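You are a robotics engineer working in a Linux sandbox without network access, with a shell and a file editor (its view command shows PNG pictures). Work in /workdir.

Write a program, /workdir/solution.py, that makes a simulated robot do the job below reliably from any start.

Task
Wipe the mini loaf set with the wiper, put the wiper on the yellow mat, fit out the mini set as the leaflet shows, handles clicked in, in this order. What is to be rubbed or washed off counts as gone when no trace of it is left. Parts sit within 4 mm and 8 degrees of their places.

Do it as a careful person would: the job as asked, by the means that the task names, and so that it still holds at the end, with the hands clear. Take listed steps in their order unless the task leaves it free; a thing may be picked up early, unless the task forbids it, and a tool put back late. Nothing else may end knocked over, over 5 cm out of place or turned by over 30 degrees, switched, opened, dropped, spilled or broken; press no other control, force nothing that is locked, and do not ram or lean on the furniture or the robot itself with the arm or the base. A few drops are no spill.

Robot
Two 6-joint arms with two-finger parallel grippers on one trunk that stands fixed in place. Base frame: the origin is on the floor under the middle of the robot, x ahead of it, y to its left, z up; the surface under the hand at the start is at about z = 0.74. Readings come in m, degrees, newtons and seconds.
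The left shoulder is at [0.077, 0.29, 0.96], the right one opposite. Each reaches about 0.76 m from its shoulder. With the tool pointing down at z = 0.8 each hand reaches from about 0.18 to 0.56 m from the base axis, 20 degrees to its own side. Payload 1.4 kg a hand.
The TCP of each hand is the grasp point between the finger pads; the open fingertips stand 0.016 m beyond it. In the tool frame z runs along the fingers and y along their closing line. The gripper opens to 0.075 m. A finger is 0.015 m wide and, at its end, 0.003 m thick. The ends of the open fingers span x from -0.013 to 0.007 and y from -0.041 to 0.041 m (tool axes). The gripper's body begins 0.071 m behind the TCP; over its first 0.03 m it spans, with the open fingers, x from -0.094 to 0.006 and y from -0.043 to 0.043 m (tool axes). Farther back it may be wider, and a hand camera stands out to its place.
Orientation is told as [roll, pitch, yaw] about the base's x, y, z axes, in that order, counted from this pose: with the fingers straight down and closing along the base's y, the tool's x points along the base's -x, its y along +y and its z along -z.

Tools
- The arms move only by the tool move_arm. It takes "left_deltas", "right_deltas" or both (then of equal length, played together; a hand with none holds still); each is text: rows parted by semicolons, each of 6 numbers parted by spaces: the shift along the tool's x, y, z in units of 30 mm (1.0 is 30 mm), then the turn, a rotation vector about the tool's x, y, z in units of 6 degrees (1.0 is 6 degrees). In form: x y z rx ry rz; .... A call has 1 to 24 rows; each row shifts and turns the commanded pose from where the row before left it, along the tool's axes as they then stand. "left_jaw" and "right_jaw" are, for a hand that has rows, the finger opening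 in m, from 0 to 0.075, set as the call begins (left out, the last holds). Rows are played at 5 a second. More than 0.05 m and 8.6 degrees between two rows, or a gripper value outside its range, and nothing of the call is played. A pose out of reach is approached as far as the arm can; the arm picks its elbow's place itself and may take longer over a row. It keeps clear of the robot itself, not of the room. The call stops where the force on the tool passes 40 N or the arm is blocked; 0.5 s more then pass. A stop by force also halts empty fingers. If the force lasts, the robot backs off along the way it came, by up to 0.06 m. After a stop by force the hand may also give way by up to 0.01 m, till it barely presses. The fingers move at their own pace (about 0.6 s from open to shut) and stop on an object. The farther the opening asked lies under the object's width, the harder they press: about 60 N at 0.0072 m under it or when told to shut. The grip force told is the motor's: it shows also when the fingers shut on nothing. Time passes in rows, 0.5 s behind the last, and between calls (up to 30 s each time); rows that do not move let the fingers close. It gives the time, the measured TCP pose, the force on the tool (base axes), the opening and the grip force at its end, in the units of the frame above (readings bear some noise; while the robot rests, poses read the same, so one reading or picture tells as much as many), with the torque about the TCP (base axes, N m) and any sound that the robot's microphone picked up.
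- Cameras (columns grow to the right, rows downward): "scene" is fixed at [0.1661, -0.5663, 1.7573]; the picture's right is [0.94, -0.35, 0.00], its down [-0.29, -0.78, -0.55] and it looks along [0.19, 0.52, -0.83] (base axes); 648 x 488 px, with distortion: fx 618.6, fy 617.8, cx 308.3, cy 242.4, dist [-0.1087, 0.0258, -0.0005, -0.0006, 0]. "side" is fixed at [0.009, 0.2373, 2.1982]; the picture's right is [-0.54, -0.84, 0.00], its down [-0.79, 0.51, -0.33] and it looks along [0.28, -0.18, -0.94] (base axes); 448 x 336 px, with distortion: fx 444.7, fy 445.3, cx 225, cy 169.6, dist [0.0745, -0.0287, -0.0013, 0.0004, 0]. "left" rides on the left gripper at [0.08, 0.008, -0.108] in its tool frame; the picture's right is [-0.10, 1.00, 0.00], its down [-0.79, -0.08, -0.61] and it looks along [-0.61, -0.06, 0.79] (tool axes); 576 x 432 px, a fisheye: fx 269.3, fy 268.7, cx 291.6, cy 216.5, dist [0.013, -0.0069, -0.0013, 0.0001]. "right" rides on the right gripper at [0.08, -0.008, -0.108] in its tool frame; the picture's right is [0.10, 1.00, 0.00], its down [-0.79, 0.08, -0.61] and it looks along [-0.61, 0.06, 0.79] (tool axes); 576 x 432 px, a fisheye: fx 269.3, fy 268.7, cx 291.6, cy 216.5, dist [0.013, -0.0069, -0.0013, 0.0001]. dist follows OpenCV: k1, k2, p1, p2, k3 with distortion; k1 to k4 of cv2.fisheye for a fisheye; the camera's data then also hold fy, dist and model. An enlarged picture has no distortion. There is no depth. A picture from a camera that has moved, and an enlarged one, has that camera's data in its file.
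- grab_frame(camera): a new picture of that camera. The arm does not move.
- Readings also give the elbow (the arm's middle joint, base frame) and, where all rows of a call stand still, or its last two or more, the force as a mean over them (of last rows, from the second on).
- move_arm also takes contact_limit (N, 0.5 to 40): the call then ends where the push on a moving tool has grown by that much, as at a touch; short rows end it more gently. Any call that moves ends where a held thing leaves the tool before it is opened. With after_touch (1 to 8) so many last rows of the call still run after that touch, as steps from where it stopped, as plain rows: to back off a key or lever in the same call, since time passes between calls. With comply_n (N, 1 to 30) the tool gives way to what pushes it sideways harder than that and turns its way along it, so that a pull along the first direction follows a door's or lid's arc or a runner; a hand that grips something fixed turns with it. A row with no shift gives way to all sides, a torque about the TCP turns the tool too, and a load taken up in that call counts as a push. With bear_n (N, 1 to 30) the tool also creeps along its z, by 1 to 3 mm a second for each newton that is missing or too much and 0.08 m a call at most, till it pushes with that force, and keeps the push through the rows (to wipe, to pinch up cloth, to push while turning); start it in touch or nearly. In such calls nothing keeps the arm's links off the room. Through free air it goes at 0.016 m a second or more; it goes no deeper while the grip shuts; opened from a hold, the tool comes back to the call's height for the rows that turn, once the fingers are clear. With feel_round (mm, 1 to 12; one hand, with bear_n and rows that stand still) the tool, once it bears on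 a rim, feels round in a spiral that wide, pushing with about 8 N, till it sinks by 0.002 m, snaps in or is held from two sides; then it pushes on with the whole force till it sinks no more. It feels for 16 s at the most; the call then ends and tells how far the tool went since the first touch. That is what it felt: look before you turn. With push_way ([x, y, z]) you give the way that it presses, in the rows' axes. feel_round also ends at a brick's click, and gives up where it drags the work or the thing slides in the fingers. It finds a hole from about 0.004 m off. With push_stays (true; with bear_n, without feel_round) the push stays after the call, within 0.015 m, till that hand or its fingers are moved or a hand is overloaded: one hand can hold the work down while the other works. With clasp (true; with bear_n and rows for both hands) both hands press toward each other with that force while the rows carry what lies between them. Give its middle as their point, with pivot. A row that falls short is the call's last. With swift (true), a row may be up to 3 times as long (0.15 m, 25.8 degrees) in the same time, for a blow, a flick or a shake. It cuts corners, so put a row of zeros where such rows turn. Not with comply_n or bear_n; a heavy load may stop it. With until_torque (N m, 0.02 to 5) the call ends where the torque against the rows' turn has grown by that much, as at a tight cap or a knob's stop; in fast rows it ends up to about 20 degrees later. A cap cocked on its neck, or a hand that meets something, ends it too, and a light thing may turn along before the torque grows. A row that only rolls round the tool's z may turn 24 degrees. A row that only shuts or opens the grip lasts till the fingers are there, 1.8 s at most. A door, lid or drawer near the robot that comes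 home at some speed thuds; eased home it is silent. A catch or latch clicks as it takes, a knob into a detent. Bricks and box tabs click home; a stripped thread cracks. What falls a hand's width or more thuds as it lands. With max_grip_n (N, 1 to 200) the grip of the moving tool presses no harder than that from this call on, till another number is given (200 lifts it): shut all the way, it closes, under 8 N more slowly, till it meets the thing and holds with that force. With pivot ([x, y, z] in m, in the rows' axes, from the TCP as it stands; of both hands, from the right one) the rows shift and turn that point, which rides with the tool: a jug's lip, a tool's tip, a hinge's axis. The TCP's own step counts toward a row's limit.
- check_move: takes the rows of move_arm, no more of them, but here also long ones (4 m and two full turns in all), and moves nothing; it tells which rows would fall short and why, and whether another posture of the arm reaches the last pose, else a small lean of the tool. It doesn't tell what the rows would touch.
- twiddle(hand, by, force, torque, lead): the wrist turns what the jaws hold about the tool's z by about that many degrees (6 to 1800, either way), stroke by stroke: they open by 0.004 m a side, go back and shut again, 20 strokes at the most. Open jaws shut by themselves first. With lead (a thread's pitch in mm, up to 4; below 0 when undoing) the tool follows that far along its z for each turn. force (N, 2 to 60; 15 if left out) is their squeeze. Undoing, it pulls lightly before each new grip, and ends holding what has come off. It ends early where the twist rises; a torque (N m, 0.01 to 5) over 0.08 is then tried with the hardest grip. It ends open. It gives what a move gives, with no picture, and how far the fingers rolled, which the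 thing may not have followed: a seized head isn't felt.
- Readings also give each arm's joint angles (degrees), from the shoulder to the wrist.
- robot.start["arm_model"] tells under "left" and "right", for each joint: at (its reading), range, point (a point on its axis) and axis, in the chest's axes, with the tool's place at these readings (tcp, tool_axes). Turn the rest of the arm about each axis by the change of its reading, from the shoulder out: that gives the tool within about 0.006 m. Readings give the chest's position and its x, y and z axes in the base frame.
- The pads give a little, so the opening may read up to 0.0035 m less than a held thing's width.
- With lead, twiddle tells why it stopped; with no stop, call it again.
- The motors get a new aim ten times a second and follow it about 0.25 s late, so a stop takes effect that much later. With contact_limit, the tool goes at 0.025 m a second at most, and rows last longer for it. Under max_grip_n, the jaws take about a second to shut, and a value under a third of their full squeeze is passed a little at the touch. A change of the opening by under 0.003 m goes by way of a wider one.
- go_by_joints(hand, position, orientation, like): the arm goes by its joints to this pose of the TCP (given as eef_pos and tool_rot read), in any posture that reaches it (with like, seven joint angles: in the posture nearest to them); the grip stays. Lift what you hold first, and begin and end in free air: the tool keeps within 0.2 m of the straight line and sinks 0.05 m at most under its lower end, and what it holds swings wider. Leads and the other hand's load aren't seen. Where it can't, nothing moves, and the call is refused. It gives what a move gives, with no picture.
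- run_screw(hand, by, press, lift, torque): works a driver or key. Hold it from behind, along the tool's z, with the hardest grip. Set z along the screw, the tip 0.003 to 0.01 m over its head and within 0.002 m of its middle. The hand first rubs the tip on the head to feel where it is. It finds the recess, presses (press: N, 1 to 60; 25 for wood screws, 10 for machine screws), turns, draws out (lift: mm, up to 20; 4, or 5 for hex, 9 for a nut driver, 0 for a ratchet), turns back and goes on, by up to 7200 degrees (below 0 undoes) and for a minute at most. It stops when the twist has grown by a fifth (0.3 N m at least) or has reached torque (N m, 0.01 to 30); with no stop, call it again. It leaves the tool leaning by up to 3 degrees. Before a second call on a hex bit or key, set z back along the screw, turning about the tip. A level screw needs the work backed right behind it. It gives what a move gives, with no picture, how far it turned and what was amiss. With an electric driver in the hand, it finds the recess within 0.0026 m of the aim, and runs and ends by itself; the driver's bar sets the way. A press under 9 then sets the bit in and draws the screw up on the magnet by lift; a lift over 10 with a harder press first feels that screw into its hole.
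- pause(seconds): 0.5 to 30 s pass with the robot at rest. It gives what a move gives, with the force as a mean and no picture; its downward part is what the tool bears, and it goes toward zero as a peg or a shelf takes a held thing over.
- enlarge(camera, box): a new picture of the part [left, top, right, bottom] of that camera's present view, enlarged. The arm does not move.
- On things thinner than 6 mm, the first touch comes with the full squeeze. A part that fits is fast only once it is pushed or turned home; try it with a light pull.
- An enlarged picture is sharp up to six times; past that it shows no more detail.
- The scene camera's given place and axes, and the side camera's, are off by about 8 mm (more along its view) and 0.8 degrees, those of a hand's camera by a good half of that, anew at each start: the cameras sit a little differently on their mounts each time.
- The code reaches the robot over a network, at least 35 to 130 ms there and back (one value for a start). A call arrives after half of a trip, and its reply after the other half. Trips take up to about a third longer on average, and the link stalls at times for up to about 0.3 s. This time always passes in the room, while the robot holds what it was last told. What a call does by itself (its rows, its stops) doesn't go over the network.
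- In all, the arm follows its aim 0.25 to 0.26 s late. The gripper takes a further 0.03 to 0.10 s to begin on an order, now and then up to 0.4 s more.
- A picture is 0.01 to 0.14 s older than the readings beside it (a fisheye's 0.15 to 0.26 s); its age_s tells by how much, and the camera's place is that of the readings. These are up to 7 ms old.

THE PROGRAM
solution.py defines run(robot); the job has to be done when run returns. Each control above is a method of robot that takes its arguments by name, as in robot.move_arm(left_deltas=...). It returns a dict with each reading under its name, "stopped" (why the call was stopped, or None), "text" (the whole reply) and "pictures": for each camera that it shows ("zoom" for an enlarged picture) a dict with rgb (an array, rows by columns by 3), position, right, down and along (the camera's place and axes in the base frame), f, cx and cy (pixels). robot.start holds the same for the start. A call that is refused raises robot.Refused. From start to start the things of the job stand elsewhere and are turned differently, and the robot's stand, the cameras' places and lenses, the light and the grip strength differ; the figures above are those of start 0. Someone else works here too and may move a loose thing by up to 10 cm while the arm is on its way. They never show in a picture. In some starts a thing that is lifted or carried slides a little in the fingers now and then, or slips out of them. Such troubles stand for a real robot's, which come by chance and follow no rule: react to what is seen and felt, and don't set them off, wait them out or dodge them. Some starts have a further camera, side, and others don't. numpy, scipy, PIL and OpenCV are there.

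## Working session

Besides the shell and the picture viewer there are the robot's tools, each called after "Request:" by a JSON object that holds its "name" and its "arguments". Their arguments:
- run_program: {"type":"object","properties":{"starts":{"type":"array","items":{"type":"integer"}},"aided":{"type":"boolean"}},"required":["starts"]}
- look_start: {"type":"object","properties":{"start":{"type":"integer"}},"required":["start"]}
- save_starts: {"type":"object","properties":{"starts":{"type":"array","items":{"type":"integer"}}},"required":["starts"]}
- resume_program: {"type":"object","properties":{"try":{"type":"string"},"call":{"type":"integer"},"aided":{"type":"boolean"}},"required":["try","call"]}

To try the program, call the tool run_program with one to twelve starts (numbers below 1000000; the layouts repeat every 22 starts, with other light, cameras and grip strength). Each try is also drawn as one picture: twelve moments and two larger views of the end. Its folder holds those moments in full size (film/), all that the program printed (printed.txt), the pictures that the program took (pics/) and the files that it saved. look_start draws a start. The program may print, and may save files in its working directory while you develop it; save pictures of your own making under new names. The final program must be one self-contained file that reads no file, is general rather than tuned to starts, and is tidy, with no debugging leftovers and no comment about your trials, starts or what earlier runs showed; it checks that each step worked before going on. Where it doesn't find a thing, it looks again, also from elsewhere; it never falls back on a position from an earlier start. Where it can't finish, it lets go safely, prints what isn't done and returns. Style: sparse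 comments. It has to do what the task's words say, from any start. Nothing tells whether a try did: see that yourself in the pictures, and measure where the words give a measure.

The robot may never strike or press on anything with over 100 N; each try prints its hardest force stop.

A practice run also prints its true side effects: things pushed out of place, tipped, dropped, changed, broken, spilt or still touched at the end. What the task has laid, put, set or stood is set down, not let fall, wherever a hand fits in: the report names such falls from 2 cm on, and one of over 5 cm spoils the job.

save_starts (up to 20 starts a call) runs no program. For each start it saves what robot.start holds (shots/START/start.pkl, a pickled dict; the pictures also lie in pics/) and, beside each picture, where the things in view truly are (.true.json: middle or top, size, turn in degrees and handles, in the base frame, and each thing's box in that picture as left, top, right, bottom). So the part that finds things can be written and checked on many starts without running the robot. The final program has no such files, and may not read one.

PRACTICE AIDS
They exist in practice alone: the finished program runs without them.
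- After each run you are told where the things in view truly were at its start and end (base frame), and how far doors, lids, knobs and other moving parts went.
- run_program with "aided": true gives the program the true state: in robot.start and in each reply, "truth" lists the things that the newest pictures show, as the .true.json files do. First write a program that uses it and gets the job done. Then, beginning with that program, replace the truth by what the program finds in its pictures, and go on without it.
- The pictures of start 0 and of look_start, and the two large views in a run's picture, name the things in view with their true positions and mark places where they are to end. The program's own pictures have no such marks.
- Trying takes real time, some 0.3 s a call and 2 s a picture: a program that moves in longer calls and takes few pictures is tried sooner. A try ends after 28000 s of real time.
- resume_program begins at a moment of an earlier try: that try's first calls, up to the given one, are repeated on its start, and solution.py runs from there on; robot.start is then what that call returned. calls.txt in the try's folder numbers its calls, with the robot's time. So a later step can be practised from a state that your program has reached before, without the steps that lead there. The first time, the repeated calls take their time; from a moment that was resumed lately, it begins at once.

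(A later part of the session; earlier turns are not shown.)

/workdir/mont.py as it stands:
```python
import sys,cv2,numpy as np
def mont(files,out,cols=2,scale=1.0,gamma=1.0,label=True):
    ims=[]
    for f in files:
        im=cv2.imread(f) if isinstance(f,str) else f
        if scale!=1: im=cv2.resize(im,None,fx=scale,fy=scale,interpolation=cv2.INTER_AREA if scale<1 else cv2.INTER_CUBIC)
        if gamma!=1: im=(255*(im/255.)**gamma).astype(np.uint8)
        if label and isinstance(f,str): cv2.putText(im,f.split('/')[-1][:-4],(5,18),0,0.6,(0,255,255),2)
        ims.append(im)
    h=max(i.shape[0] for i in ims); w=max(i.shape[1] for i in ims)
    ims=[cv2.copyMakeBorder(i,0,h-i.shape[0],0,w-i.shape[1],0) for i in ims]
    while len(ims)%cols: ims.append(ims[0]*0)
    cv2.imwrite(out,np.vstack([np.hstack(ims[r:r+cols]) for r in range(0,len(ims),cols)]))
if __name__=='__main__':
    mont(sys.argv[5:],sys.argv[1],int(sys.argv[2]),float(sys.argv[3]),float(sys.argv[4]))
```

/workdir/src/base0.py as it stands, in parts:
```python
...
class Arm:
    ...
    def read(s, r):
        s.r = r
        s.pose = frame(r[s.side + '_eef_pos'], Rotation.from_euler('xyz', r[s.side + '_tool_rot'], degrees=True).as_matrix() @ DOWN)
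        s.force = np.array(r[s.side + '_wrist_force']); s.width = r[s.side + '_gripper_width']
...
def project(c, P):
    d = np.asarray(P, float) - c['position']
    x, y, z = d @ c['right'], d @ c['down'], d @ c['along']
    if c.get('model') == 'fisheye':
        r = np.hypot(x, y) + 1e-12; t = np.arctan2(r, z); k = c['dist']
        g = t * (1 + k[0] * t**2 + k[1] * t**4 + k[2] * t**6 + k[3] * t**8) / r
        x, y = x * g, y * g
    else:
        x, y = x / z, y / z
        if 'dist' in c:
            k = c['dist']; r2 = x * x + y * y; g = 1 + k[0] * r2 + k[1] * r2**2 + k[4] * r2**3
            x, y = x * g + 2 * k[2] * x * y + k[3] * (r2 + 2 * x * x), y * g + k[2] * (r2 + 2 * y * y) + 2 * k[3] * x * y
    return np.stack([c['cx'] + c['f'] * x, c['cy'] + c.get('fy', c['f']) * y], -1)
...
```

```bash
cd /workdir; cat > src/a_geom.py <<'E'
import cv2
import numpy as np
from scipy import ndimage
from scipy.spatial.transform import Rotation

MM = 0.001
TABLE = 0.74
DOWN = np.diag([-1.0, 1.0, -1.0])
inv = np.linalg.inv
norm = np.linalg.norm


# ---------------------------------------------------------------- poses

def rotmat(v):
    return Rotation.from_rotvec(v).as_matrix()


def rotvec(R):
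    return Rotation.from_matrix(R).as_rotvec()


def turn(axis, deg):
    return rotmat(np.radians(deg) * np.eye(3)['xyz'.index(axis)])


def frame(p=(0, 0, 0), R=np.eye(3)):
    T = np.eye(4)
    T[:3, :3], T[:3, 3] = R, p
    return T


def flat(x, y, yaw=0.0, z=TABLE):
    return frame([x, y, z], turn('z', yaw))


def tool(p, yaw=0.0, lean=0.0, roll=0.0):
    """Tool pose; with lean above 0 the fingers point away from the hand's camera."""
    return frame(p, turn('z', yaw) @ turn('y', -lean) @ turn('x', roll) @ DOWN)


def shifted(T, d):
    return frame(T[:3, 3] + d, T[:3, :3])


def raised(T, dz):
    return shifted(T, [0, 0, dz])


def apply(T, P):
    return np.asarray(P, float) @ T[:3, :3].T + T[:3, 3]


def yaw_of(T):
    return np.degrees(np.arctan2(T[1, 0], T[0, 0]))


def tilt_of(T):
    return np.degrees(np.arccos(np.clip(T[2, 2], -1, 1)))


def wrap(deg, period=360.0):
    return (deg + period / 2) % period - period / 2


def unit(v):
    return v / (norm(v, axis=-1, keepdims=True) + 1e-12)


def twist(v):
    return frame(v[:3], rotmat(v[3:]))


def untwist(T):
    return np.r_[T[:3, 3], rotvec(T[:3, :3])]


def adjoint(T):
    R = T[:3, :3]
    return np.block([[R, np.cross(T[:3, 3], R.T).T], [np.zeros((3, 3)), R]])


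def spread(mm, deg):
    """Covariance of a twist from deviations in mm and degrees."""
    return np.diag(np.r_[np.broadcast_to(mm, 3) * MM, np.radians(np.broadcast_to(deg, 3))] ** 2)


def carried(cov, T):
    A = adjoint(T)
    return A @ cov @ A.T
E
cat > src/b_vision.py <<'E'


# ---------------------------------------------------------------- pictures

class Shape:
    """Edge samples and opaque four-sided faces of a rigid thing, given in mm."""

    def __init__(self):
        self.P, self.D = np.zeros((0, 3)), np.zeros((0, 3))
        self.radius, self.tag = np.zeros(0), np.zeros(0, str)
        self.faces = np.zeros((0, 4, 3))

    def line(self, a, b, tag, radius=0.0, step=4.0, n=None):
        a, b = np.array(a, float), np.array(b, float)
        n = n or max(1, round(norm(b - a) / step))
        P = (a + np.outer((np.arange(n) + 0.5) / n, b - a)) * MM
        for r in ([radius, -radius] if radius else [0.0]):
            self.P, self.D = np.r_[self.P, P], np.r_[self.D, np.tile(unit(b - a), (n, 1))]
            self.radius, self.tag = np.r_[self.radius, [r * MM] * n], np.r_[self.tag, [tag] * n]

    def ring(self, c, r, tag, n=8):
        for t in np.arange(n) * 2 * np.pi / n:
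            p, d = c + r * np.array([np.cos(t), np.sin(t), 0]), np.array([-np.sin(t), np.cos(t), 0])
            self.line(p - d, p + d, tag, n=1)

    def face(self, *corners):
        self.faces = np.r_[self.faces, np.array([corners], float) * MM]

    def band(self, lower, upper):
        for i in range(4):
            self.face(lower[i - 1], lower[i], upper[i], upper[i - 1])

    def block(self, lower, upper):
        self.band(lower, upper)
        self.face(*lower)
        self.face(*upper)

    def outline(self, T):
        """Sample points in the camera's frame; those of a rod lie on its silhouette."""
        P, D = apply(T, self.P), self.D @ T[:3, :3].T
        return P + self.radius[:, None] * unit(np.cross(D, P)), D


def oblong(x0, x1, y0, y1, z):
    return [(x0, y0, z), (x1, y0, z), (x1, y1, z), (x0, y1, z)]


def hidden(P, faces, slack=0.4 * MM):
    """Which points lie behind one of the faces, all in the camera's frame."""
    if not len(faces) or not len(P):
        return np.zeros(len(P), bool)
    sides = np.cross(faces, np.roll(faces, -1, 1))
    s = (P @ sides.reshape(-1, 3).T).reshape(len(P), -1, 4)
    within = (s > 0).all(2) | (s < 0).all(2)
    n = unit(np.cross(faces[:, 2] - faces[:, 0], faces[:, 3] - faces[:, 1]))
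    d = (n * faces.mean(1)).sum(1)
    n, d = n * np.sign(d)[:, None], np.abs(d)
    return (within & (P @ n.T > d + slack)).any(1)


class View:
    """A picture with its lens; pose is the camera's place in the base frame."""
    BINS = 8

    def __init__(self, picture):
        self.c, self.rgb = picture, picture['rgb']
        axes = np.stack([picture['right'], picture['down'], picture['along']], 1)
        self.told = frame(picture['position'], Rotation.from_matrix(axes).as_matrix())
        self.pose, self.cov = self.told, spread(7, 0.7)
        self.cover = np.zeros((0, 4, 3))
        self.fisheye = picture.get('model') == 'fisheye'
        self.h, self.w = self.rgb.shape[:2]
        self.grad = self.maps = None

    def project(self, P):
        c, (x, y, z) = self.c, np.moveaxis(P, -1, 0)
        k = c.get('dist', np.zeros(5))
        if self.fisheye:
            r = np.hypot(x, y) + 1e-12
            t = np.arctan2(r, z)
            g = t * (1 + k[0] * t ** 2 + k[1] * t ** 4 + k[2] * t ** 6 + k[3] * t ** 8) / r
            x, y = x * g, y * g
        else:
            x, y = (np.clip(v / np.maximum(z, 1e-4), -4, 4) for v in (x, y))
            r = np.minimum(x * x + y * y, 1.0)
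            g = 1 + k[0] * r + k[1] * r ** 2 + k[4] * r ** 3
            x, y = (x * g + 2 * k[2] * x * y + k[3] * (r + 2 * x * x),
                    y * g + k[2] * (r + 2 * y * y) + 2 * k[3] * x * y)
        return np.stack([c['cx'] + c['f'] * x, c['cy'] + c.get('fy', c['f']) * y], -1) - 0.5

    def in_sight(self, P, margin=4):
        u, v = np.moveaxis(self.project(P), -1, 0)
        ok = (u > margin) & (u < self.w - 1 - margin) & (v > margin) & (v < self.h - 1 - margin)
        return ok & (P[..., 2] > (0.5 if self.fisheye else 0.2) * norm(P, axis=-1))

    def gradients(self):
        if self.grad is None:
            soft = cv2.GaussianBlur(np.log(self.rgb.astype(np.float32) + 0.3 * self.rgb.mean()), (0, 0), 0.8)
            self.grad = np.dstack([cv2.Sobel(soft, -1, 1, 0) / 8, cv2.Sobel(soft, -1, 0, 1) / 8])
        return self.grad

    @staticmethod
    def strength(gx, gy, nx, ny):
        across = norm(gx * nx + gy * ny, axis=-1)
        return np.maximum(across - 0.8 * norm(gy * nx - gx * ny, axis=-1), 0)

    def edge_maps(self):
        """Per edge direction and per tolerance, how surely an edge passes each pixel."""
        if self.maps is None:
            g = self.gradients()
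            u, v = np.meshgrid(np.arange(self.w, dtype=np.float32), np.arange(self.h, dtype=np.float32))
            self.maps = {r: np.zeros((self.BINS, self.h, self.w), np.float32) for r in (1, 2, 4)}
            for b in range(self.BINS):
                nx, ny = float(np.cos(b * np.pi / self.BINS)), float(np.sin(b * np.pi / self.BINS))
                s = self.strength(g[..., :3], g[..., 3:], nx, ny)
                crest = np.all([s >= cv2.remap(s, u + k * nx, v + k * ny, cv2.INTER_LINEAR) for k in (-1, 1)], 0)
                s = crest * s * s / (s * s + EDGE ** 2)
                for r in self.maps:
                    disc = cv2.getStructuringElement(cv2.MORPH_ELLIPSE, (2 * r + 1, 2 * r + 1))
                    m = cv2.GaussianBlur(cv2.dilate(s, disc), (0, 0), 0.6 * r)
                    self.maps[r][b, 1:-1, 1:-1] = (m - 0.5 * cv2.blur(m, (31, 31)))[1:-1, 1:-1]
        return self.maps

    def profiles(self, uv, n, reach):
        """Edge strength along the normals n, in half-pixel steps."""
        d = np.arange(-2 * reach, 2 * reach + 1) / 2
        at = (uv[:, None] + d[:, None] * n[:, None]).astype(np.float32)
        g = self.gradients()
        gx, gy = (cv2.remap(np.ascontiguousarray(part), at[..., 0], at[..., 1], cv2.INTER_CUBIC)
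                  for part in (g[..., :3], g[..., 3:]))
        return d, self.strength(gx, gy, n[:, 0, None, None], n[:, 1, None, None])

    def samples(self, shape, T, cover=None):
        """Pixels, normals and their change with a twist of the shape at T in the camera's frame."""
        P, D = shape.outline(T)
        uv = self.project(P)
        t = self.project(P + 1e-4 * D) - uv
        moves = np.stack([np.broadcast_to(a, P.shape) for a in T[:3, :3].T]
                         + [np.cross(a, P - T[:3, 3]) for a in T[:3, :3].T], 1)
        J = (self.project(P[:, None] + 1e-5 * moves) - uv[:, None]) / 1e-5
        seen = self.in_sight(P) & (norm(np.cross(D, unit(P)), axis=1) > 0.25)
        if cover is not None:
            seen[seen] = ~hidden(P[seen], np.r_[apply(T, shape.faces), self.cover, cover])
        return uv, unit(t[:, ::-1] * [1, -1]), J, seen


EDGE = 0.025
NO_FACES = np.zeros((0, 4, 3))


class Fit:
    """A shape's pose in a camera's frame, with its covariance and the share of edges that were met."""

    def __init__(self, T, cov, score, count, off):
        self.T, self.cov, self.score, self.count, self.off = T, cov, score, count, off


def edge_offsets(view, uv, n, reach):
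    """Offsets of the edge crests along each normal, and how sure each is."""
    d, s = view.profiles(uv, n, reach)
    a, b, c = s[:, :-2], s[:, 1:-1], s[:, 2:]
    crest = (b > a) & (b >= c)
    at = d[1:-1] + 0.25 * (a - c) / np.minimum(a - 2 * b + c, -1e-9) * crest
    return at, crest * b * b / (b * b + EDGE ** 2)


def refine(view, shape, T, prior, cov, cover=NO_FACES, widths=(2.0, 1.4, 1.0, 0.7, 0.7)):
    """Draws the shape's edges onto the picture's."""
    known = inv(cov)
    seen = view.samples(shape, T, cover)[3]
    if seen.sum() < 8:
        return Fit(T, cov, 0.0, 0, 0.0)
    share = min(1.0, 40 / seen.sum())
    for width in widths:
        uv, n, J, _ = (v[seen] for v in view.samples(shape, T))
        A = (J * n[:, None]).sum(2)
        at, sure = edge_offsets(view, uv, n, int(3 * width) + 1)
        step, away = np.zeros(6), untwist(inv(prior) @ T)
        for _ in range(6):
            w = sure * np.exp(-0.5 * ((at - (A @ step)[:, None]) / width) ** 2)
            total = w.sum(1)
            aim = (w * at).sum(1) / (total + 1e-9)
            weight = share * total / (total + 0.25) / 0.5 ** 2
            H = (A.T * weight) @ A + known
            step = np.linalg.solve(H, A.T @ (weight * aim) - known @ away)
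        T = T @ twist(step)
    away = untwist(inv(prior) @ T)
    return Fit(T, inv(H), float(w.max(1).mean()), int(seen.sum()), float(np.sqrt(away @ known @ away)))


def locate(view, shape, prior, cov, cover=NO_FACES, tries=6):
    """Finds the shape within about three deviations of the prior, in the camera's frame."""
    uv, n, J, seen = view.samples(shape, prior, cover)
    if seen.sum() < 8:
        return Fit(prior, cov, 0.0, 0, 0.0)
    rng = np.random.default_rng(0)
    pick = rng.permutation(np.flatnonzero(seen))[:400]
    L = np.linalg.cholesky(cov + 1e-14 * np.eye(6))
    B = np.einsum('nkd,kj->jnd', J[pick], L)
    _, sigma, axes = np.linalg.svd(B.reshape(6, -1).T / np.sqrt(len(pick)), full_matrices=False)
    B, L = np.einsum('ij,jnd->ind', axes, B).astype(np.float32), L @ axes.T
    layer = np.round(np.arctan2(n[pick, 1], n[pick, 0]) * view.BINS / np.pi).astype(int) % view.BINS
    maps, base = view.edge_maps(), uv[pick].astype(np.float32) + 0.5

    def worth(Z, r, count):
        out = []
        for z in np.array_split(Z, len(Z) // 4000 + 1):
            at = (base[:count] + np.tensordot(z.astype(np.float32), B[:, :count], 1)).astype(np.int32)
            out.append(maps[r][layer[:count], at[..., 1].clip(0, view.h - 1), at[..., 0].clip(0, view.w - 1)].mean(1))
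        return np.concatenate(out) - 0.004 * (Z * Z).sum(1)

    def best_apart(Z, value, keep, apart):
        chosen = []
        for i in np.argsort(-value)[:40 * keep]:
            if not chosen or norm((Z[chosen] - Z[i]) * sigma, axis=1).min() > apart:
                chosen.append(i)
                if len(chosen) == keep:
                    break
        return Z[chosen]

    count = int(np.clip(6 * np.prod(np.maximum(1.0, sigma * 0.8)), 300, 100000))
    Z = np.r_[np.zeros((1, 6)), 1.25 * rng.standard_normal((count, 6))]
    Z = best_apart(Z, worth(Z, 4, 120), 120, 4.0)
    for r, jump, keep in ((4, 2.0, 60), (2, 1.2, 24), (1, 0.6, tries)):
        value = worth(Z, r, 400)
        for _ in range(10):
            trial = Z[:, None] + rng.standard_normal((len(Z), 12, 6)) * np.minimum(0.6, jump / (sigma + 1e-9))
            v = worth(trial.reshape(-1, 6), r, 400).reshape(len(Z), -1)
            better = v.max(1) > value
            Z[better], value[better] = trial[better, v.argmax(1)[better]], v.max(1)[better]
        Z = best_apart(Z, value, keep, r + 0.5)
    fits = [refine(view, shape, prior @ twist(L @ z), prior, cov, cover) for z in Z]
    return max(fits, key=lambda f: f.score * min(1.0, f.count / seen.sum()) ** 0.3 - 0.003 * f.off ** 2)
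E
cat > src/c_shapes.py <<'E'


# ---------------------------------------------------------------- shapes (mm, z from the thing's foot)

PITCH = 98.0
SET = dict(rx=80.3, ry=37.3, rz=55.8, rr=2.2, fx=71, fy=28, fz=7.5, sx=82.3, sxi=79.8, sy=146.8, syi=144.3, sz=41, sz0=19,
           kx=39.5, ky=152, kz=42, kr=5.2, kri=3.1, kz0=16, pitch=98.0)


def make_set(p=SET):
    globals().update({'_' + k: v for k, v in p.items()})
    s = Shape()
    for y in (-_pitch, 0, _pitch):
        for k in (-1, 1):
            s.line((-_rx + 7, y + k * _ry, _rz), (_rx - 7, y + k * _ry, _rz), 'rimL', _rr, 8)
            s.line((k * _rx, y - _ry + 7, _rz), (k * _rx, y + _ry - 7, _rz), 'rimS', _rr, 4)
        s.band(oblong(-_fx, _fx, y - _fy, y + _fy, _fz), oblong(-_rx + 1, _rx - 1, y - _ry + 1, y + _ry - 1, _rz - _rr))
        s.face(*oblong(-_fx, _fx, y - _fy, y + _fy, _fz))
    for k in (-1, 1):
        for x, z, tag in ((_sx, _sz, 'strapO'), (_sx, _sz0, 'strapB')):
            s.line((k * x, -_sy, z), (k * x, _sy, z), tag, step=8)
        for y, z, tag in ((_sy, _sz, 'endO'), (_syi, _sz, 'endI'), (_sy, _sz0, 'endB')):
            s.line((-_sxi, k * y, z), (_sxi, k * y, z), tag, step=8)
        for x in (-_kx, _kx):
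            s.ring((x, k * _ky, _kz), _kr, 'sockO', 12)
            s.ring((x, k * _ky, _kz), _kri, 'sockI', 8)
    s.band(oblong(-_sx + 1, _sx - 1, -_sy + 1, _sy - 1, _sz0 - 5), oblong(-_sx + 1, _sx - 1, -_sy + 1, _sy - 1, _sz - 0.5))
    return s


FLOOR = dict(hx=70, hy=27, z=6, h0=18, hp=14, hq=14, hr=2.9, cx=4.5, cy=21, cz=24)


def make_floor(p=FLOOR):
    globals().update({'_' + k: v for k, v in p.items()})
    s = Shape()
    for k in (-1, 1):
        s.line((-_hx + 3, k * _hy, _z), (_hx - 3, k * _hy, _z), 'long', step=5)
        s.line((k * _hx, -_hy + 3, _z), (k * _hx, _hy - 3, _z), 'short')
        for i in range(4):
            for y in (-_hq, 0, _hq):
                s.ring((k * (_h0 + i * _hp), y, _z), _hr, 'hole', 6)
        s.line((k * _cx, -_cy, _cz), (k * _cx, _cy, _cz), 'cheek')
    s.block(oblong(-_cx + .3, _cx - .3, -_cy, _cy, _z), oblong(-_cx + .3, _cx - .3, -_cy, _cy, _cz))
    s.face(*oblong(-_hx, _hx, -_hy, _hy, _z))
    return s


def gripper_faces(width):
    """The fingers and the body, a little stouter than they are, in the tool's frame."""
    s = Shape()
    for k in (-1, 1):
        y = width / MM / 2
        cuts = [oblong(back, 9, k * (y + inner), k * (y + outer), z) for z, back, inner, outer in
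                ((17.5, -7, -1, 4.5), (-14, -36, -0.5, 15), (-30, -65, 0, 22), (-50, -95, 0, 33), (-72, -95, 0, 33))]
        for lower, upper in zip(cuts, cuts[1:]):
            s.block(lower, upper)
    s.block(oblong(-95, 9, -56, 56, -62), oblong(-95, 9, -56, 56, -105))
    return s.faces
E
cat > dev.py <<'E'
import json,glob,cv2,numpy as np,pickle,sys,os,time
for _f in sorted(glob.glob('/workdir/src/[a-y]_*.py')): exec(compile(open(_f).read(),_f,'exec'))
from mont import mont
np.set_printoptions(precision=2,suppress=True,linewidth=170)
def load(path):
    path=path.replace('.png','')
    c=json.load(open(path+'.json'))
    for k in ('position','right','down','along','dist'):
        if k in c: c[k]=np.array(c[k],float)
    c['rgb']=cv2.imread(path+'.png')[:,:,::-1].copy()
    return c
def pic(run,n,start='*'):
    return load(glob.glob(f'/workdir/runs/{run:03d}_start{start}/pics/{n:03d}_*.png')[0])
def truth(i):
    th={}
    for f in glob.glob(f'/workdir/shots/{i%22}/pics/*.true.json'):
        for x in json.load(open(f))['things']:
            th[(x['name'],tuple(x.get('centre',x.get('top'))))]=x
    return [th[k] for k in sorted(th)]
def named(i,name): return [t for t in truth(i) if name in t['name']]
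def overlay(view,items,scale=2,gamma=0.7,crop=None):
    im=cv2.resize(view.rgb[:,:,::-1],None,fx=scale,fy=scale,interpolation=cv2.INTER_CUBIC)
    im=(255*(im/255.)**gamma).astype(np.uint8)
    for it in items:
        shape,T,col=it[:3]
        uv,n,J,seen=view.samples(shape,T,it[3] if len(it)>3 else NO_FACES)
        for p in ((uv[seen]+0.5)*scale-0.5): cv2.circle(im,(int(p[0]*8),int(p[1]*8)),8,col,-1,cv2.LINE_AA,3)
    if crop: im=im[crop[1]*scale:crop[3]*scale,crop[0]*scale:crop[2]*scale].copy()
    return im
def rect(v,origin,ax,ay,w,h,res=0.0002,grid=0.01,gamma=0.75):
    u=np.arange(-w/2,w/2,res); vv=np.arange(-h/2,h/2,res)
    P=np.array(origin)+u[None,:,None]*np.array(ax)-vv[:,None,None]*np.array(ay)
    uv=v.project(apply(inv(v.pose),P)).astype(np.float32)
    im=cv2.remap(v.rgb[:,:,::-1],uv[...,0],uv[...,1],cv2.INTER_CUBIC)
    im=(255*(im/255.)**gamma).astype(np.uint8)
    for k in range(-30,31):
        x=int(round((k*grid+w/2)/res)); y=int(round((-k*grid+h/2)/res))
        cv2.putText(im,str(round(k*grid*1000)),(x-5,12),0,0.4,(0,255,255)); cv2.putText(im,str(round(k*grid*1000)),(2,y+4),0,0.4,(0,255,255))
        for j in range(-30,31):
            cv2.circle(im,(x,int(round((-j*grid+h/2)/res))),1,(0,0,255),-1)
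    return im
def mmdeg(T):
    v=untwist(T); return np.r_[v[:3]*1000,np.degrees(v[3:])]
E
cat > w/t1.py <<'E'
from dev import *
S=make_set(); ims=[]; out={}
for st in (3,0,7):
    log=pickle.load(open(f'runs/008_start{st}/survey.pkl','rb'))
    W=flat(*named(st,'loaf set')[0]['centre'][:2])
    for i,(side,pose,cmd,q,c,w) in enumerate(log):
        v=View(c); v.cover=apply(inv(v.told)@pose,gripper_faces(w))
        prior=inv(v.told)@W
        cov=carried(spread(5,2.5),inv(W)@pose@frame([-0.02,0,-0.06]))
        t=time.time(); f=locate(v,S,prior,cov)
        cam=W@inv(f.T); tl=cam@inv(v.told)@pose
        d=mmdeg(inv(pose)@tl)
        out[st,i]=f.T
        if st==3 or i%6==0: print(st,i,side[0],'%.2f %d %.1f'%(f.score,f.count,f.off),'dp',1000*(tl[:3,3]-pose[:3,3]),'rot(tool)',d[3:],'%.1fs'%(time.time()-t))
        if st==3 and i in(0,1,2,19): ims.append(overlay(v,[(S,prior,(0,0,255)),(S,f.T,(0,255,0))],crop=(60,0,516,330)))
pickle.dump(out,open('w/surveyfit.pkl','wb'))
mont(ims,'w/a.png',2)
E
PYTHONPATH=. python3 w/t1.py
```

```text
Traceback (most recent call last):
  File "/workdir/w/t1.py", line 1, in <module>
    from dev import *
  File "/workdir/dev.py", line 1, in <module>
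    import json,glob,cv2,numpy as np,pickle,sys,os,time
ModuleNotFoundError: No module named 'cv2'
```

View /workdir/w/a.png

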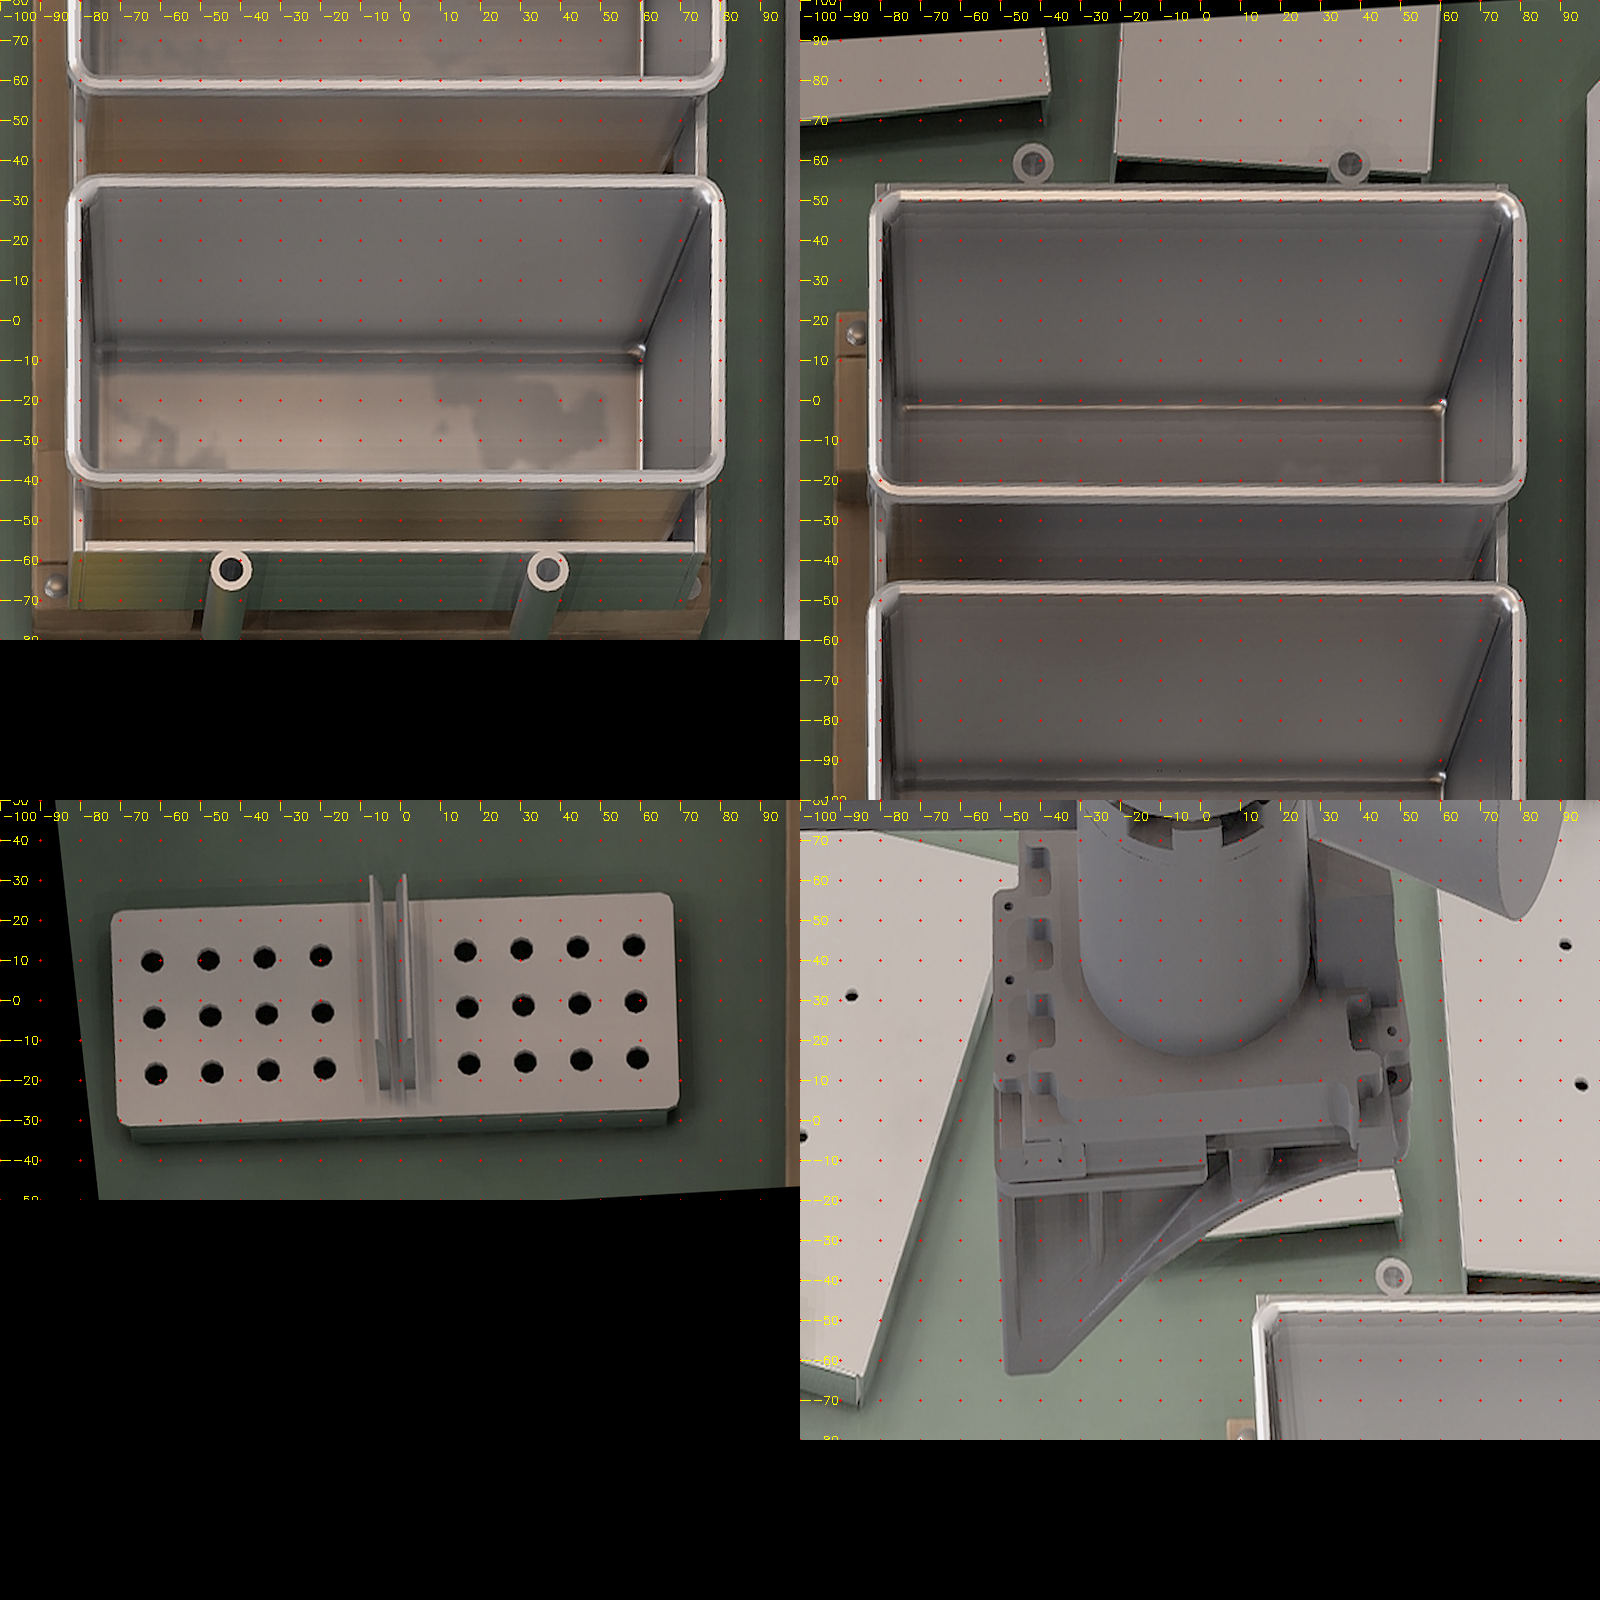

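```bash
cd /workdir; echo $PYTHONPATH; cat > py <<'E'
#!/bin/bash
cd /workdir; PYTHONPATH=/workdir:$PYTHONPATH exec python3 "$@"
E
chmod +x py; ./py w/t1.py
```

```text
3 0 l 0.58 427 1.9 dp [-0.48  1.27 -5.77] rot(tool) [ 0.48 -1.57 -2.93] 1.1s
3 1 l 0.60 354 1.2 dp [ 2.42 -2.1  -1.31] rot(tool) [-0.47  0.35 -2.31] 0.9s
3 2 l 0.56 227 1.7 dp [ 1.97 -3.51 -5.77] rot(tool) [-1.28  0.33 -1.84] 1.1s
3 3 l 0.62 522 2.1 dp [-5.38 -1.44 -3.9 ] rot(tool) [-1.8  -1.56 -2.21] 1.1s
3 4 l 0.52 387 1.5 dp [-0.12  1.68 -3.19] rot(tool) [ 0.59  0.26 -2.78] 1.0s
3 5 l 0.53 329 1.1 dp [ 3.6   0.43 -1.54] rot(tool) [-1.27  0.06 -1.89] 1.4s
3 6 l 0.55 353 1.2 dp [ 2.76 -1.23 -2.51] rot(tool) [-0.98  0.48 -1.98] 1.0s
3 7 l 0.60 445 1.3 dp [ 0.84 -0.15 -3.22] rot(tool) [-1.24 -0.85 -2.28] 1.0s
3 8 l 0.59 533 2.7 dp [-6.09  0.38 -5.19] rot(tool) [-0.18 -2.66 -2.98] 1.0s
3 9 l 0.60 370 1.6 dp [ 1.58 -4.31 -5.1 ] rot(tool) [-1.41  0.1  -1.83] 1.0s
3 10 l 0.53 459 1.3 dp [ 2.72 -0.07 -3.67] rot(tool) [-1.33 -0.06 -2.11] 1.1s
3 11 l 0.56 506 1.0 dp [ 1.76  0.67 -0.62] rot(tool) [-0.89 -0.24 -2.11] 1.0s
3 12 l 0.61 508 1.0 dp [ 1.96  0.52 -0.33] rot(tool) [-0.9  -0.16 -2.16] 0.9s
3 13 l 0.55 507 1.1 dp [ 2.16  1.9  -0.79] rot(tool) [-1.01 -0.27 -2.17] 1.0s
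3 14 l 0.59 511 1.5 dp [-3.46  1.42  0.61] rot(tool) [-1.83 -0.55 -1.92] 1.1s
3 15 l 0.61 508 1.6 dp [-3.33  3.74  0.46] rot(tool) [-1.95 -0.6  -2.13] 1.0s
3 16 l 0.61 513 1.6 dp [-3.22  3.12  0.12] rot(tool) [-1.98 -0.74 -2.01] 1.1s
3 17 l 0.59 512 1.6 dp [-3.58  2.54  0.59] rot(tool) [-1.96 -0.66 -2.02] 1.0s
3 18 r 0.62 378 4.3 dp [  3.69  -8.56 -18.76] rot(tool) [ 3.53 -0.2   0.25] 1.4s
3 19 r 0.46 286 3.8 dp [  2.15  -5.28 -15.75] rot(tool) [-1.77  3.9   1.12] 1.1s
3 20 r 0.45 460 2.9 dp [-1.71 -8.41 -7.44] rot(tool) [-2.72  5.21 -0.16] 1.1s
3 21 r 0.61 402 4.0 dp [  2.28  -4.23 -18.2 ] rot(tool) [1.71 2.53 0.62] 1.1s
3 22 r 0.58 455 3.9 dp [  3.72  -6.97 -17.48] rot(tool) [ 2.96 -0.38 -0.3 ] 1.4s
3 23 r 0.56 344 3.6 dp [ -3.3   -2.93 -15.09] rot(tool) [-1.16  4.1   1.68] 0.9s
3 24 r 0.56 449 3.8 dp [ -0.9   -1.   -16.58] rot(tool) [-1.5   3.2   1.17] 1.0s
3 25 r 0.58 267 3.6 dp [ -1.39  -1.77 -15.03] rot(tool) [2.27 3.25 0.27] 0.7s
3 26 r 0.59 474 3.6 dp [  1.09  -5.95 -15.77] rot(tool) [ 3.69 -0.03  0.18] 1.4s
3 27 r 0.63 483 3.8 dp [ -0.41   0.18 -16.66] rot(tool) [-1.29  3.35  1.4 ] 1.1s
3 28 r 0.53 381 3.2 dp [ -2.48  -4.57 -13.17] rot(tool) [-1.14  3.77  0.94] 0.9s
3 29 r 0.54 370 3.7 dp [  4.95  -2.41 -14.23] rot(tool) [1.84 4.09 0.4 ] 1.1s
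3 30 r 0.52 369 3.6 dp [  4.05  -3.71 -13.16] rot(tool) [ 2.16  4.49 -0.08] 1.2s
3 31 r 0.55 371 3.8 dp [  5.87  -4.83 -14.59] rot(tool) [1.91 4.05 0.6 ] 1.1s
3 32 r 0.52 366 4.3 dp [  5.09  -0.84 -19.33] rot(tool) [1.6  3.09 0.93] 1.3s
3 33 r 0.52 398 3.4 dp [ -0.2   -3.08 -14.2 ] rot(tool) [2.51 3.77 0.11] 1.3s
3 34 r 0.50 402 3.3 dp [ -0.41  -2.54 -13.48] rot(tool) [2.63 3.72 0.08] 1.3s
3 35 r 0.52 371 3.5 dp [  4.65  -2.89 -12.6 ] rot(tool) [ 2.42  4.18 -0.03] 1.2s
0 0 l 0.57 441 1.3 dp [-0.81 -2.54  1.7 ] rot(tool) [-0.88 -1.14 -2.05] 1.0s
0 6 l 0.63 368 1.3 dp [-1.05  5.43  1.4 ] rot(tool) [-0.99  1.45 -1.54] 1.0s
0 12 l 0.56 461 1.3 dp [-0.12 -1.91  4.01] rot(tool) [-0.85  0.94 -1.83] 1.1s
0 18 r 0.54 463 1.3 dp [-5.26 -3.53 -1.44] rot(tool) [ 0.37 -0.03 -1.14] 1.0s
0 24 r 0.53 362 1.1 dp [-0.9  -4.88 -0.97] rot(tool) [ 0.09  0.   -0.91] 1.0s
0 30 r 0.64 354 1.5 dp [-1.66 -6.25  2.34] rot(tool) [-0.9  -0.24 -0.71] 0.9s
7 0 l 0.57 435 1.8 dp [-3.75  7.42 -0.83] rot(tool) [-2.13  2.62  1.79] 1.2s
7 6 l 0.54 380 2.2 dp [ 0.12  9.72 -3.51] rot(tool) [2.56 1.48 0.03] 1.1s
7 12 l 0.62 502 2.3 dp [-4.17 10.23 -4.66] rot(tool) [1.69 2.5  0.46] 1.3s
7 18 r 0.61 390 2.8 dp [-10.88 -11.08   0.77] rot(tool) [2.09 1.52 0.1 ] 1.3s
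7 24 r 0.54 497 4.1 dp [ -4.47 -22.69   1.92] rot(tool) [-1.29  3.22  1.15] 1.2s
7 30 r 0.61 427 4.1 dp [-13.07 -18.71  -1.87] rot(tool) [1.17 3.09 0.2 ] 1.4s
```

View /workdir/w/a.png

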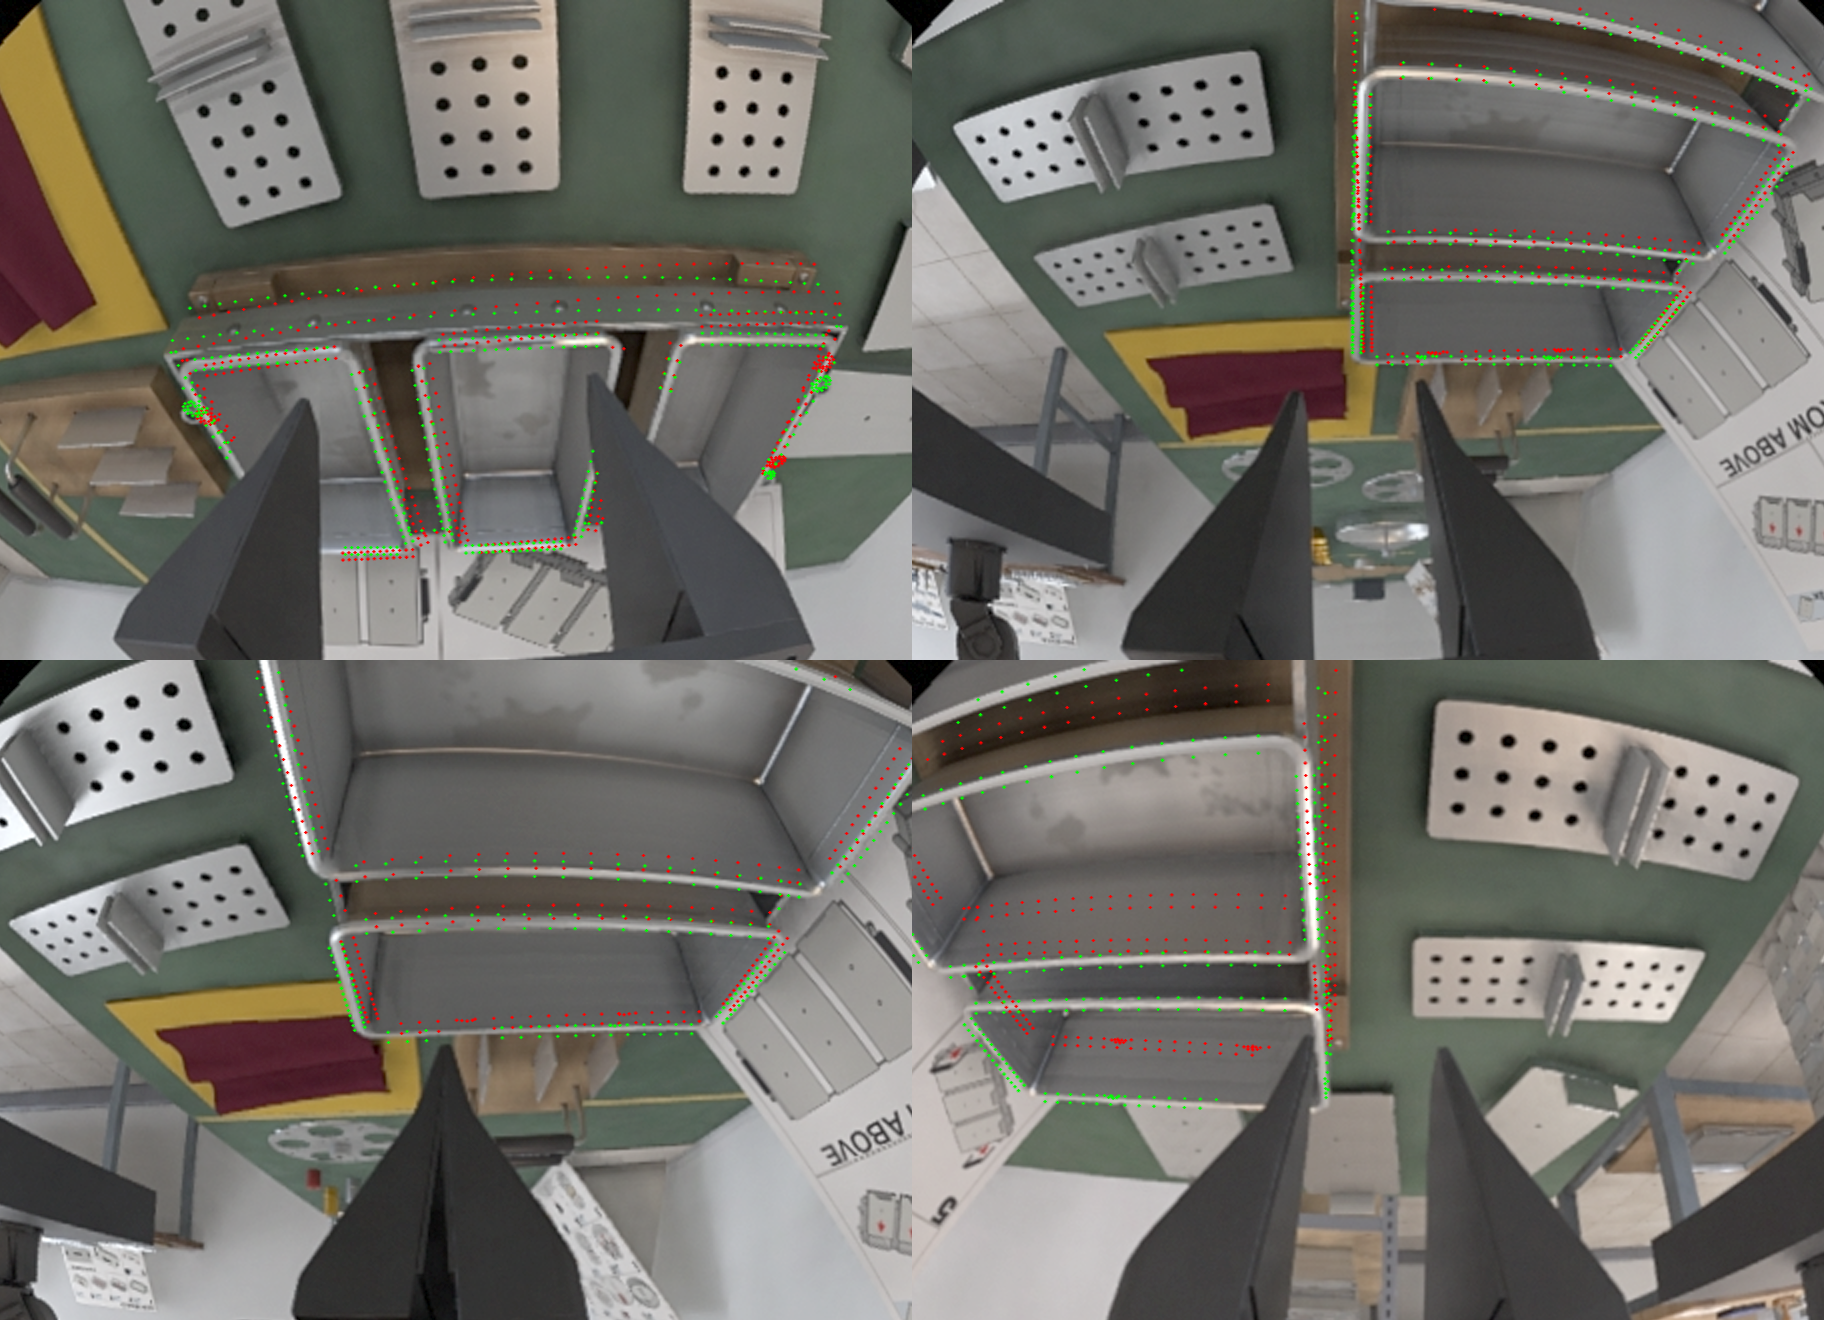

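```bash
cd /workdir; cat > w/t2.py <<'E'
from dev import *
from scipy.optimize import least_squares
from scipy.sparse import lil_matrix
fit=pickle.load(open('w/surveyfit.pkl','rb'))
F=make_floor()
def holes(h0=18,hp=14,hq=14,z=6): return np.array([(k*(h0+i*hp),y,z) for k in(-1,1) for i in range(4) for y in(-hq,0,hq)])*MM
res={}
for st in (3,0,7):
    log=pickle.load(open(f'runs/008_start{st}/survey.pkl','rb'))
    W=flat(*named(st,'loaf set')[0]['centre'][:2])
    fl=[flat(*t['centre'][:2],t['yaw']+90) for t in named(st,'false floor')]
    obs=[]; cams=[]
    for i,(side,pose,cmd,q,c,w) in enumerate(log):
        v=View(c); v.cover=apply(inv(v.told)@pose,gripper_faces(w)); v.pose=W@inv(fit[st,i]); cams.append(v)
        g=v.rgb.astype(np.float32).mean(2)
        for j,Tf in enumerate(fl):
            f=locate(v,F,inv(v.pose)@Tf,spread([2,2,1],[0.5,0.5,1]),apply(inv(v.pose)@W,make_set().faces))
            if f.score<0.5 or f.count<60: continue
            H=holes(); Pc=apply(f.T,H)
            ok=v.in_sight(Pc,8)
            for dx in([4,0],[-4,0],[0,4],[0,-4]): ok&=~hidden(apply(f.T,H+np.r_[dx,0]*MM),np.r_[v.cover,apply(f.T,F.faces),apply(inv(v.pose)@W,make_set().faces)])
            for k in np.flatnonzero(ok):
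                a=np.arange(-5,5.01,0.25)*MM; X,Y=np.meshgrid(a,a)
                uv=v.project(apply(f.T,H[k]+np.dstack([X,Y,0*X]))).astype(np.float32)
                p=cv2.remap(g,uv[...,0],uv[...,1],cv2.INTER_LINEAR); r=np.hypot(X,Y)
                bg=np.median(p[r>4.5*MM]); lo=p.min()
                if lo>0.5*bg: continue
                m=np.clip((bg-p)/(bg-lo)-0.25,0,0.5)*(r<4.6*MM)
                cen=H[k]+[(m*X).sum()/m.sum(),(m*Y).sum()/m.sum(),0]
                obs.append((i,j,k,*v.project(apply(f.T,cen))))
    obs=np.array(obs); I,Jf,K=obs[:,:3].T.astype(int); n=len(log)
    def unpack(x):
        return [cams[i].pose@twist(x[6*i:6*i+6]*0.001) for i in range(n)],[fl[j]@flat(x[6*n+3*j]*MM,x[6*n+3*j+1]*MM,x[6*n+3*j+2],0) for j in range(3)]
    def r(x):
        C,Fl=unpack(x); H=holes(x[-2],14,x[-1]); out=np.zeros((len(obs),2))
        Pw=np.stack([apply(T,H) for T in Fl])[Jf,K]
        for i in range(n):
            m=I==i; out[m]=cams[i].project(apply(inv(C[i]),Pw[m]))-obs[m,3:]
        return np.r_[out.ravel(),x[:-2]*0.01]
    s=least_squares(r,np.r_[np.zeros(6*n+9),18,14],loss='soft_l1',f_scale=0.2)
    C,Fl=unpack(s.x); print(st,len(obs),'rms',np.sqrt(np.mean(s.fun[:2*len(obs)]**2)),s.x[-11:])
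    res[st]=(C,Fl,np.bincount(I,minlength=n))
    for i in range(n):
        side,pose=log[i][:2]; tl=C[i]@inv(cams[i].told)@pose
        if st==3 and (10<i<18 or i>28): print(i,res[st][2][i],'dp',1000*(tl[:3,3]-pose[:3,3]),'rot',mmdeg(inv(pose)@tl)[3:],'vs set',mmdeg(inv(W)@C[i]@fit[st,i]))
pickle.dump(res,open('w/ba.pkl','wb'))
E
time ./py w/t2.py
```

```text
3 1384 rms 0.07103586160862552 [-1.02 -0.49 -0.05 -0.1   0.02  0.18 -0.44 -0.84 -0.03 17.9  13.97]
11 49 dp [ 0.46 -0.85 -1.07] rot [-1.31 -0.82 -1.98] vs set [ 0.54 -2.01  0.23 -0.22 -0.69  0.09]
12 40 dp [ 0.48 -0.88 -0.9 ] rot [-1.32 -0.82 -1.99] vs set [ 0.53 -2.04  0.12 -0.26 -0.75  0.06]
13 50 dp [ 0.96  0.11 -1.33] rot [-1.35 -0.78 -2.12] vs set [ 0.38 -2.27  0.11 -0.23 -0.56  0.13]
14 50 dp [ 0.71 -0.87 -1.06] rot [-1.32 -0.77 -2.04] vs set [ 3.21 -3.54 -0.9  -0.48  0.27 -0.15]
15 50 dp [ 0.87  1.51 -1.14] rot [-1.43 -0.81 -2.24] vs set [ 3.22 -3.49 -0.86 -0.48  0.28 -0.16]
16 49 dp [ 0.88  1.26 -0.91] rot [-1.45 -0.8  -2.21] vs set [ 2.86 -2.88 -0.54 -0.38  0.42 -0.09]
17 49 dp [ 0.64  0.64 -0.73] rot [-1.37 -0.75 -2.2 ] vs set [ 2.9  -3.04 -0.75 -0.43  0.43 -0.13]
29 12 dp [  3.89   0.69 -18.03] rot [1.27 3.25 0.44] vs set [-0.84  4.7  -3.07  0.97 -0.23  0.22]
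30 12 dp [  2.17  -0.15 -18.17] rot [1.43 3.35 0.46] vs set [-1.39  5.99 -3.85  1.43 -0.21 -0.17]
31 12 dp [  4.83  -1.9  -17.95] rot [1.42 3.24 0.64] vs set [-0.75  4.38 -2.63  0.9  -0.27  0.18]
32 12 dp [  4.43  -2.62 -17.8 ] rot [1.5  3.09 0.74] vs set [-0.8  -1.82  1.53  0.    0.    0.21]
33 19 dp [  2.95  -0.44 -17.89] rot [1.5  3.28 0.49] vs set [ 2.48  4.37 -2.76  1.12  0.39  0.09]
34 19 dp [  3.01  -0.37 -17.96] rot [1.41 3.17 0.54] vs set [ 2.45  4.5  -3.36  1.32  0.5   0.12]
35 12 dp [  3.53   0.35 -17.53] rot [1.43 3.31 0.44] vs set [-1.35  5.62 -3.78  1.4   0.13  0.01]
0 1464 rms 0.09881955967377051 [ 1.9  -0.58  0.3   1.65  0.54 -0.01  1.87  0.51  0.39 17.85 13.96]
7 1600 rms 0.08329504776733791 [ 1.65 -0.34 -0.34 -0.86 -0.03  0.38 -1.28  0.14 -0.26 17.87 13.96]
real	5m34.589s
user	5m43.622s
sys	0m8.415s
```

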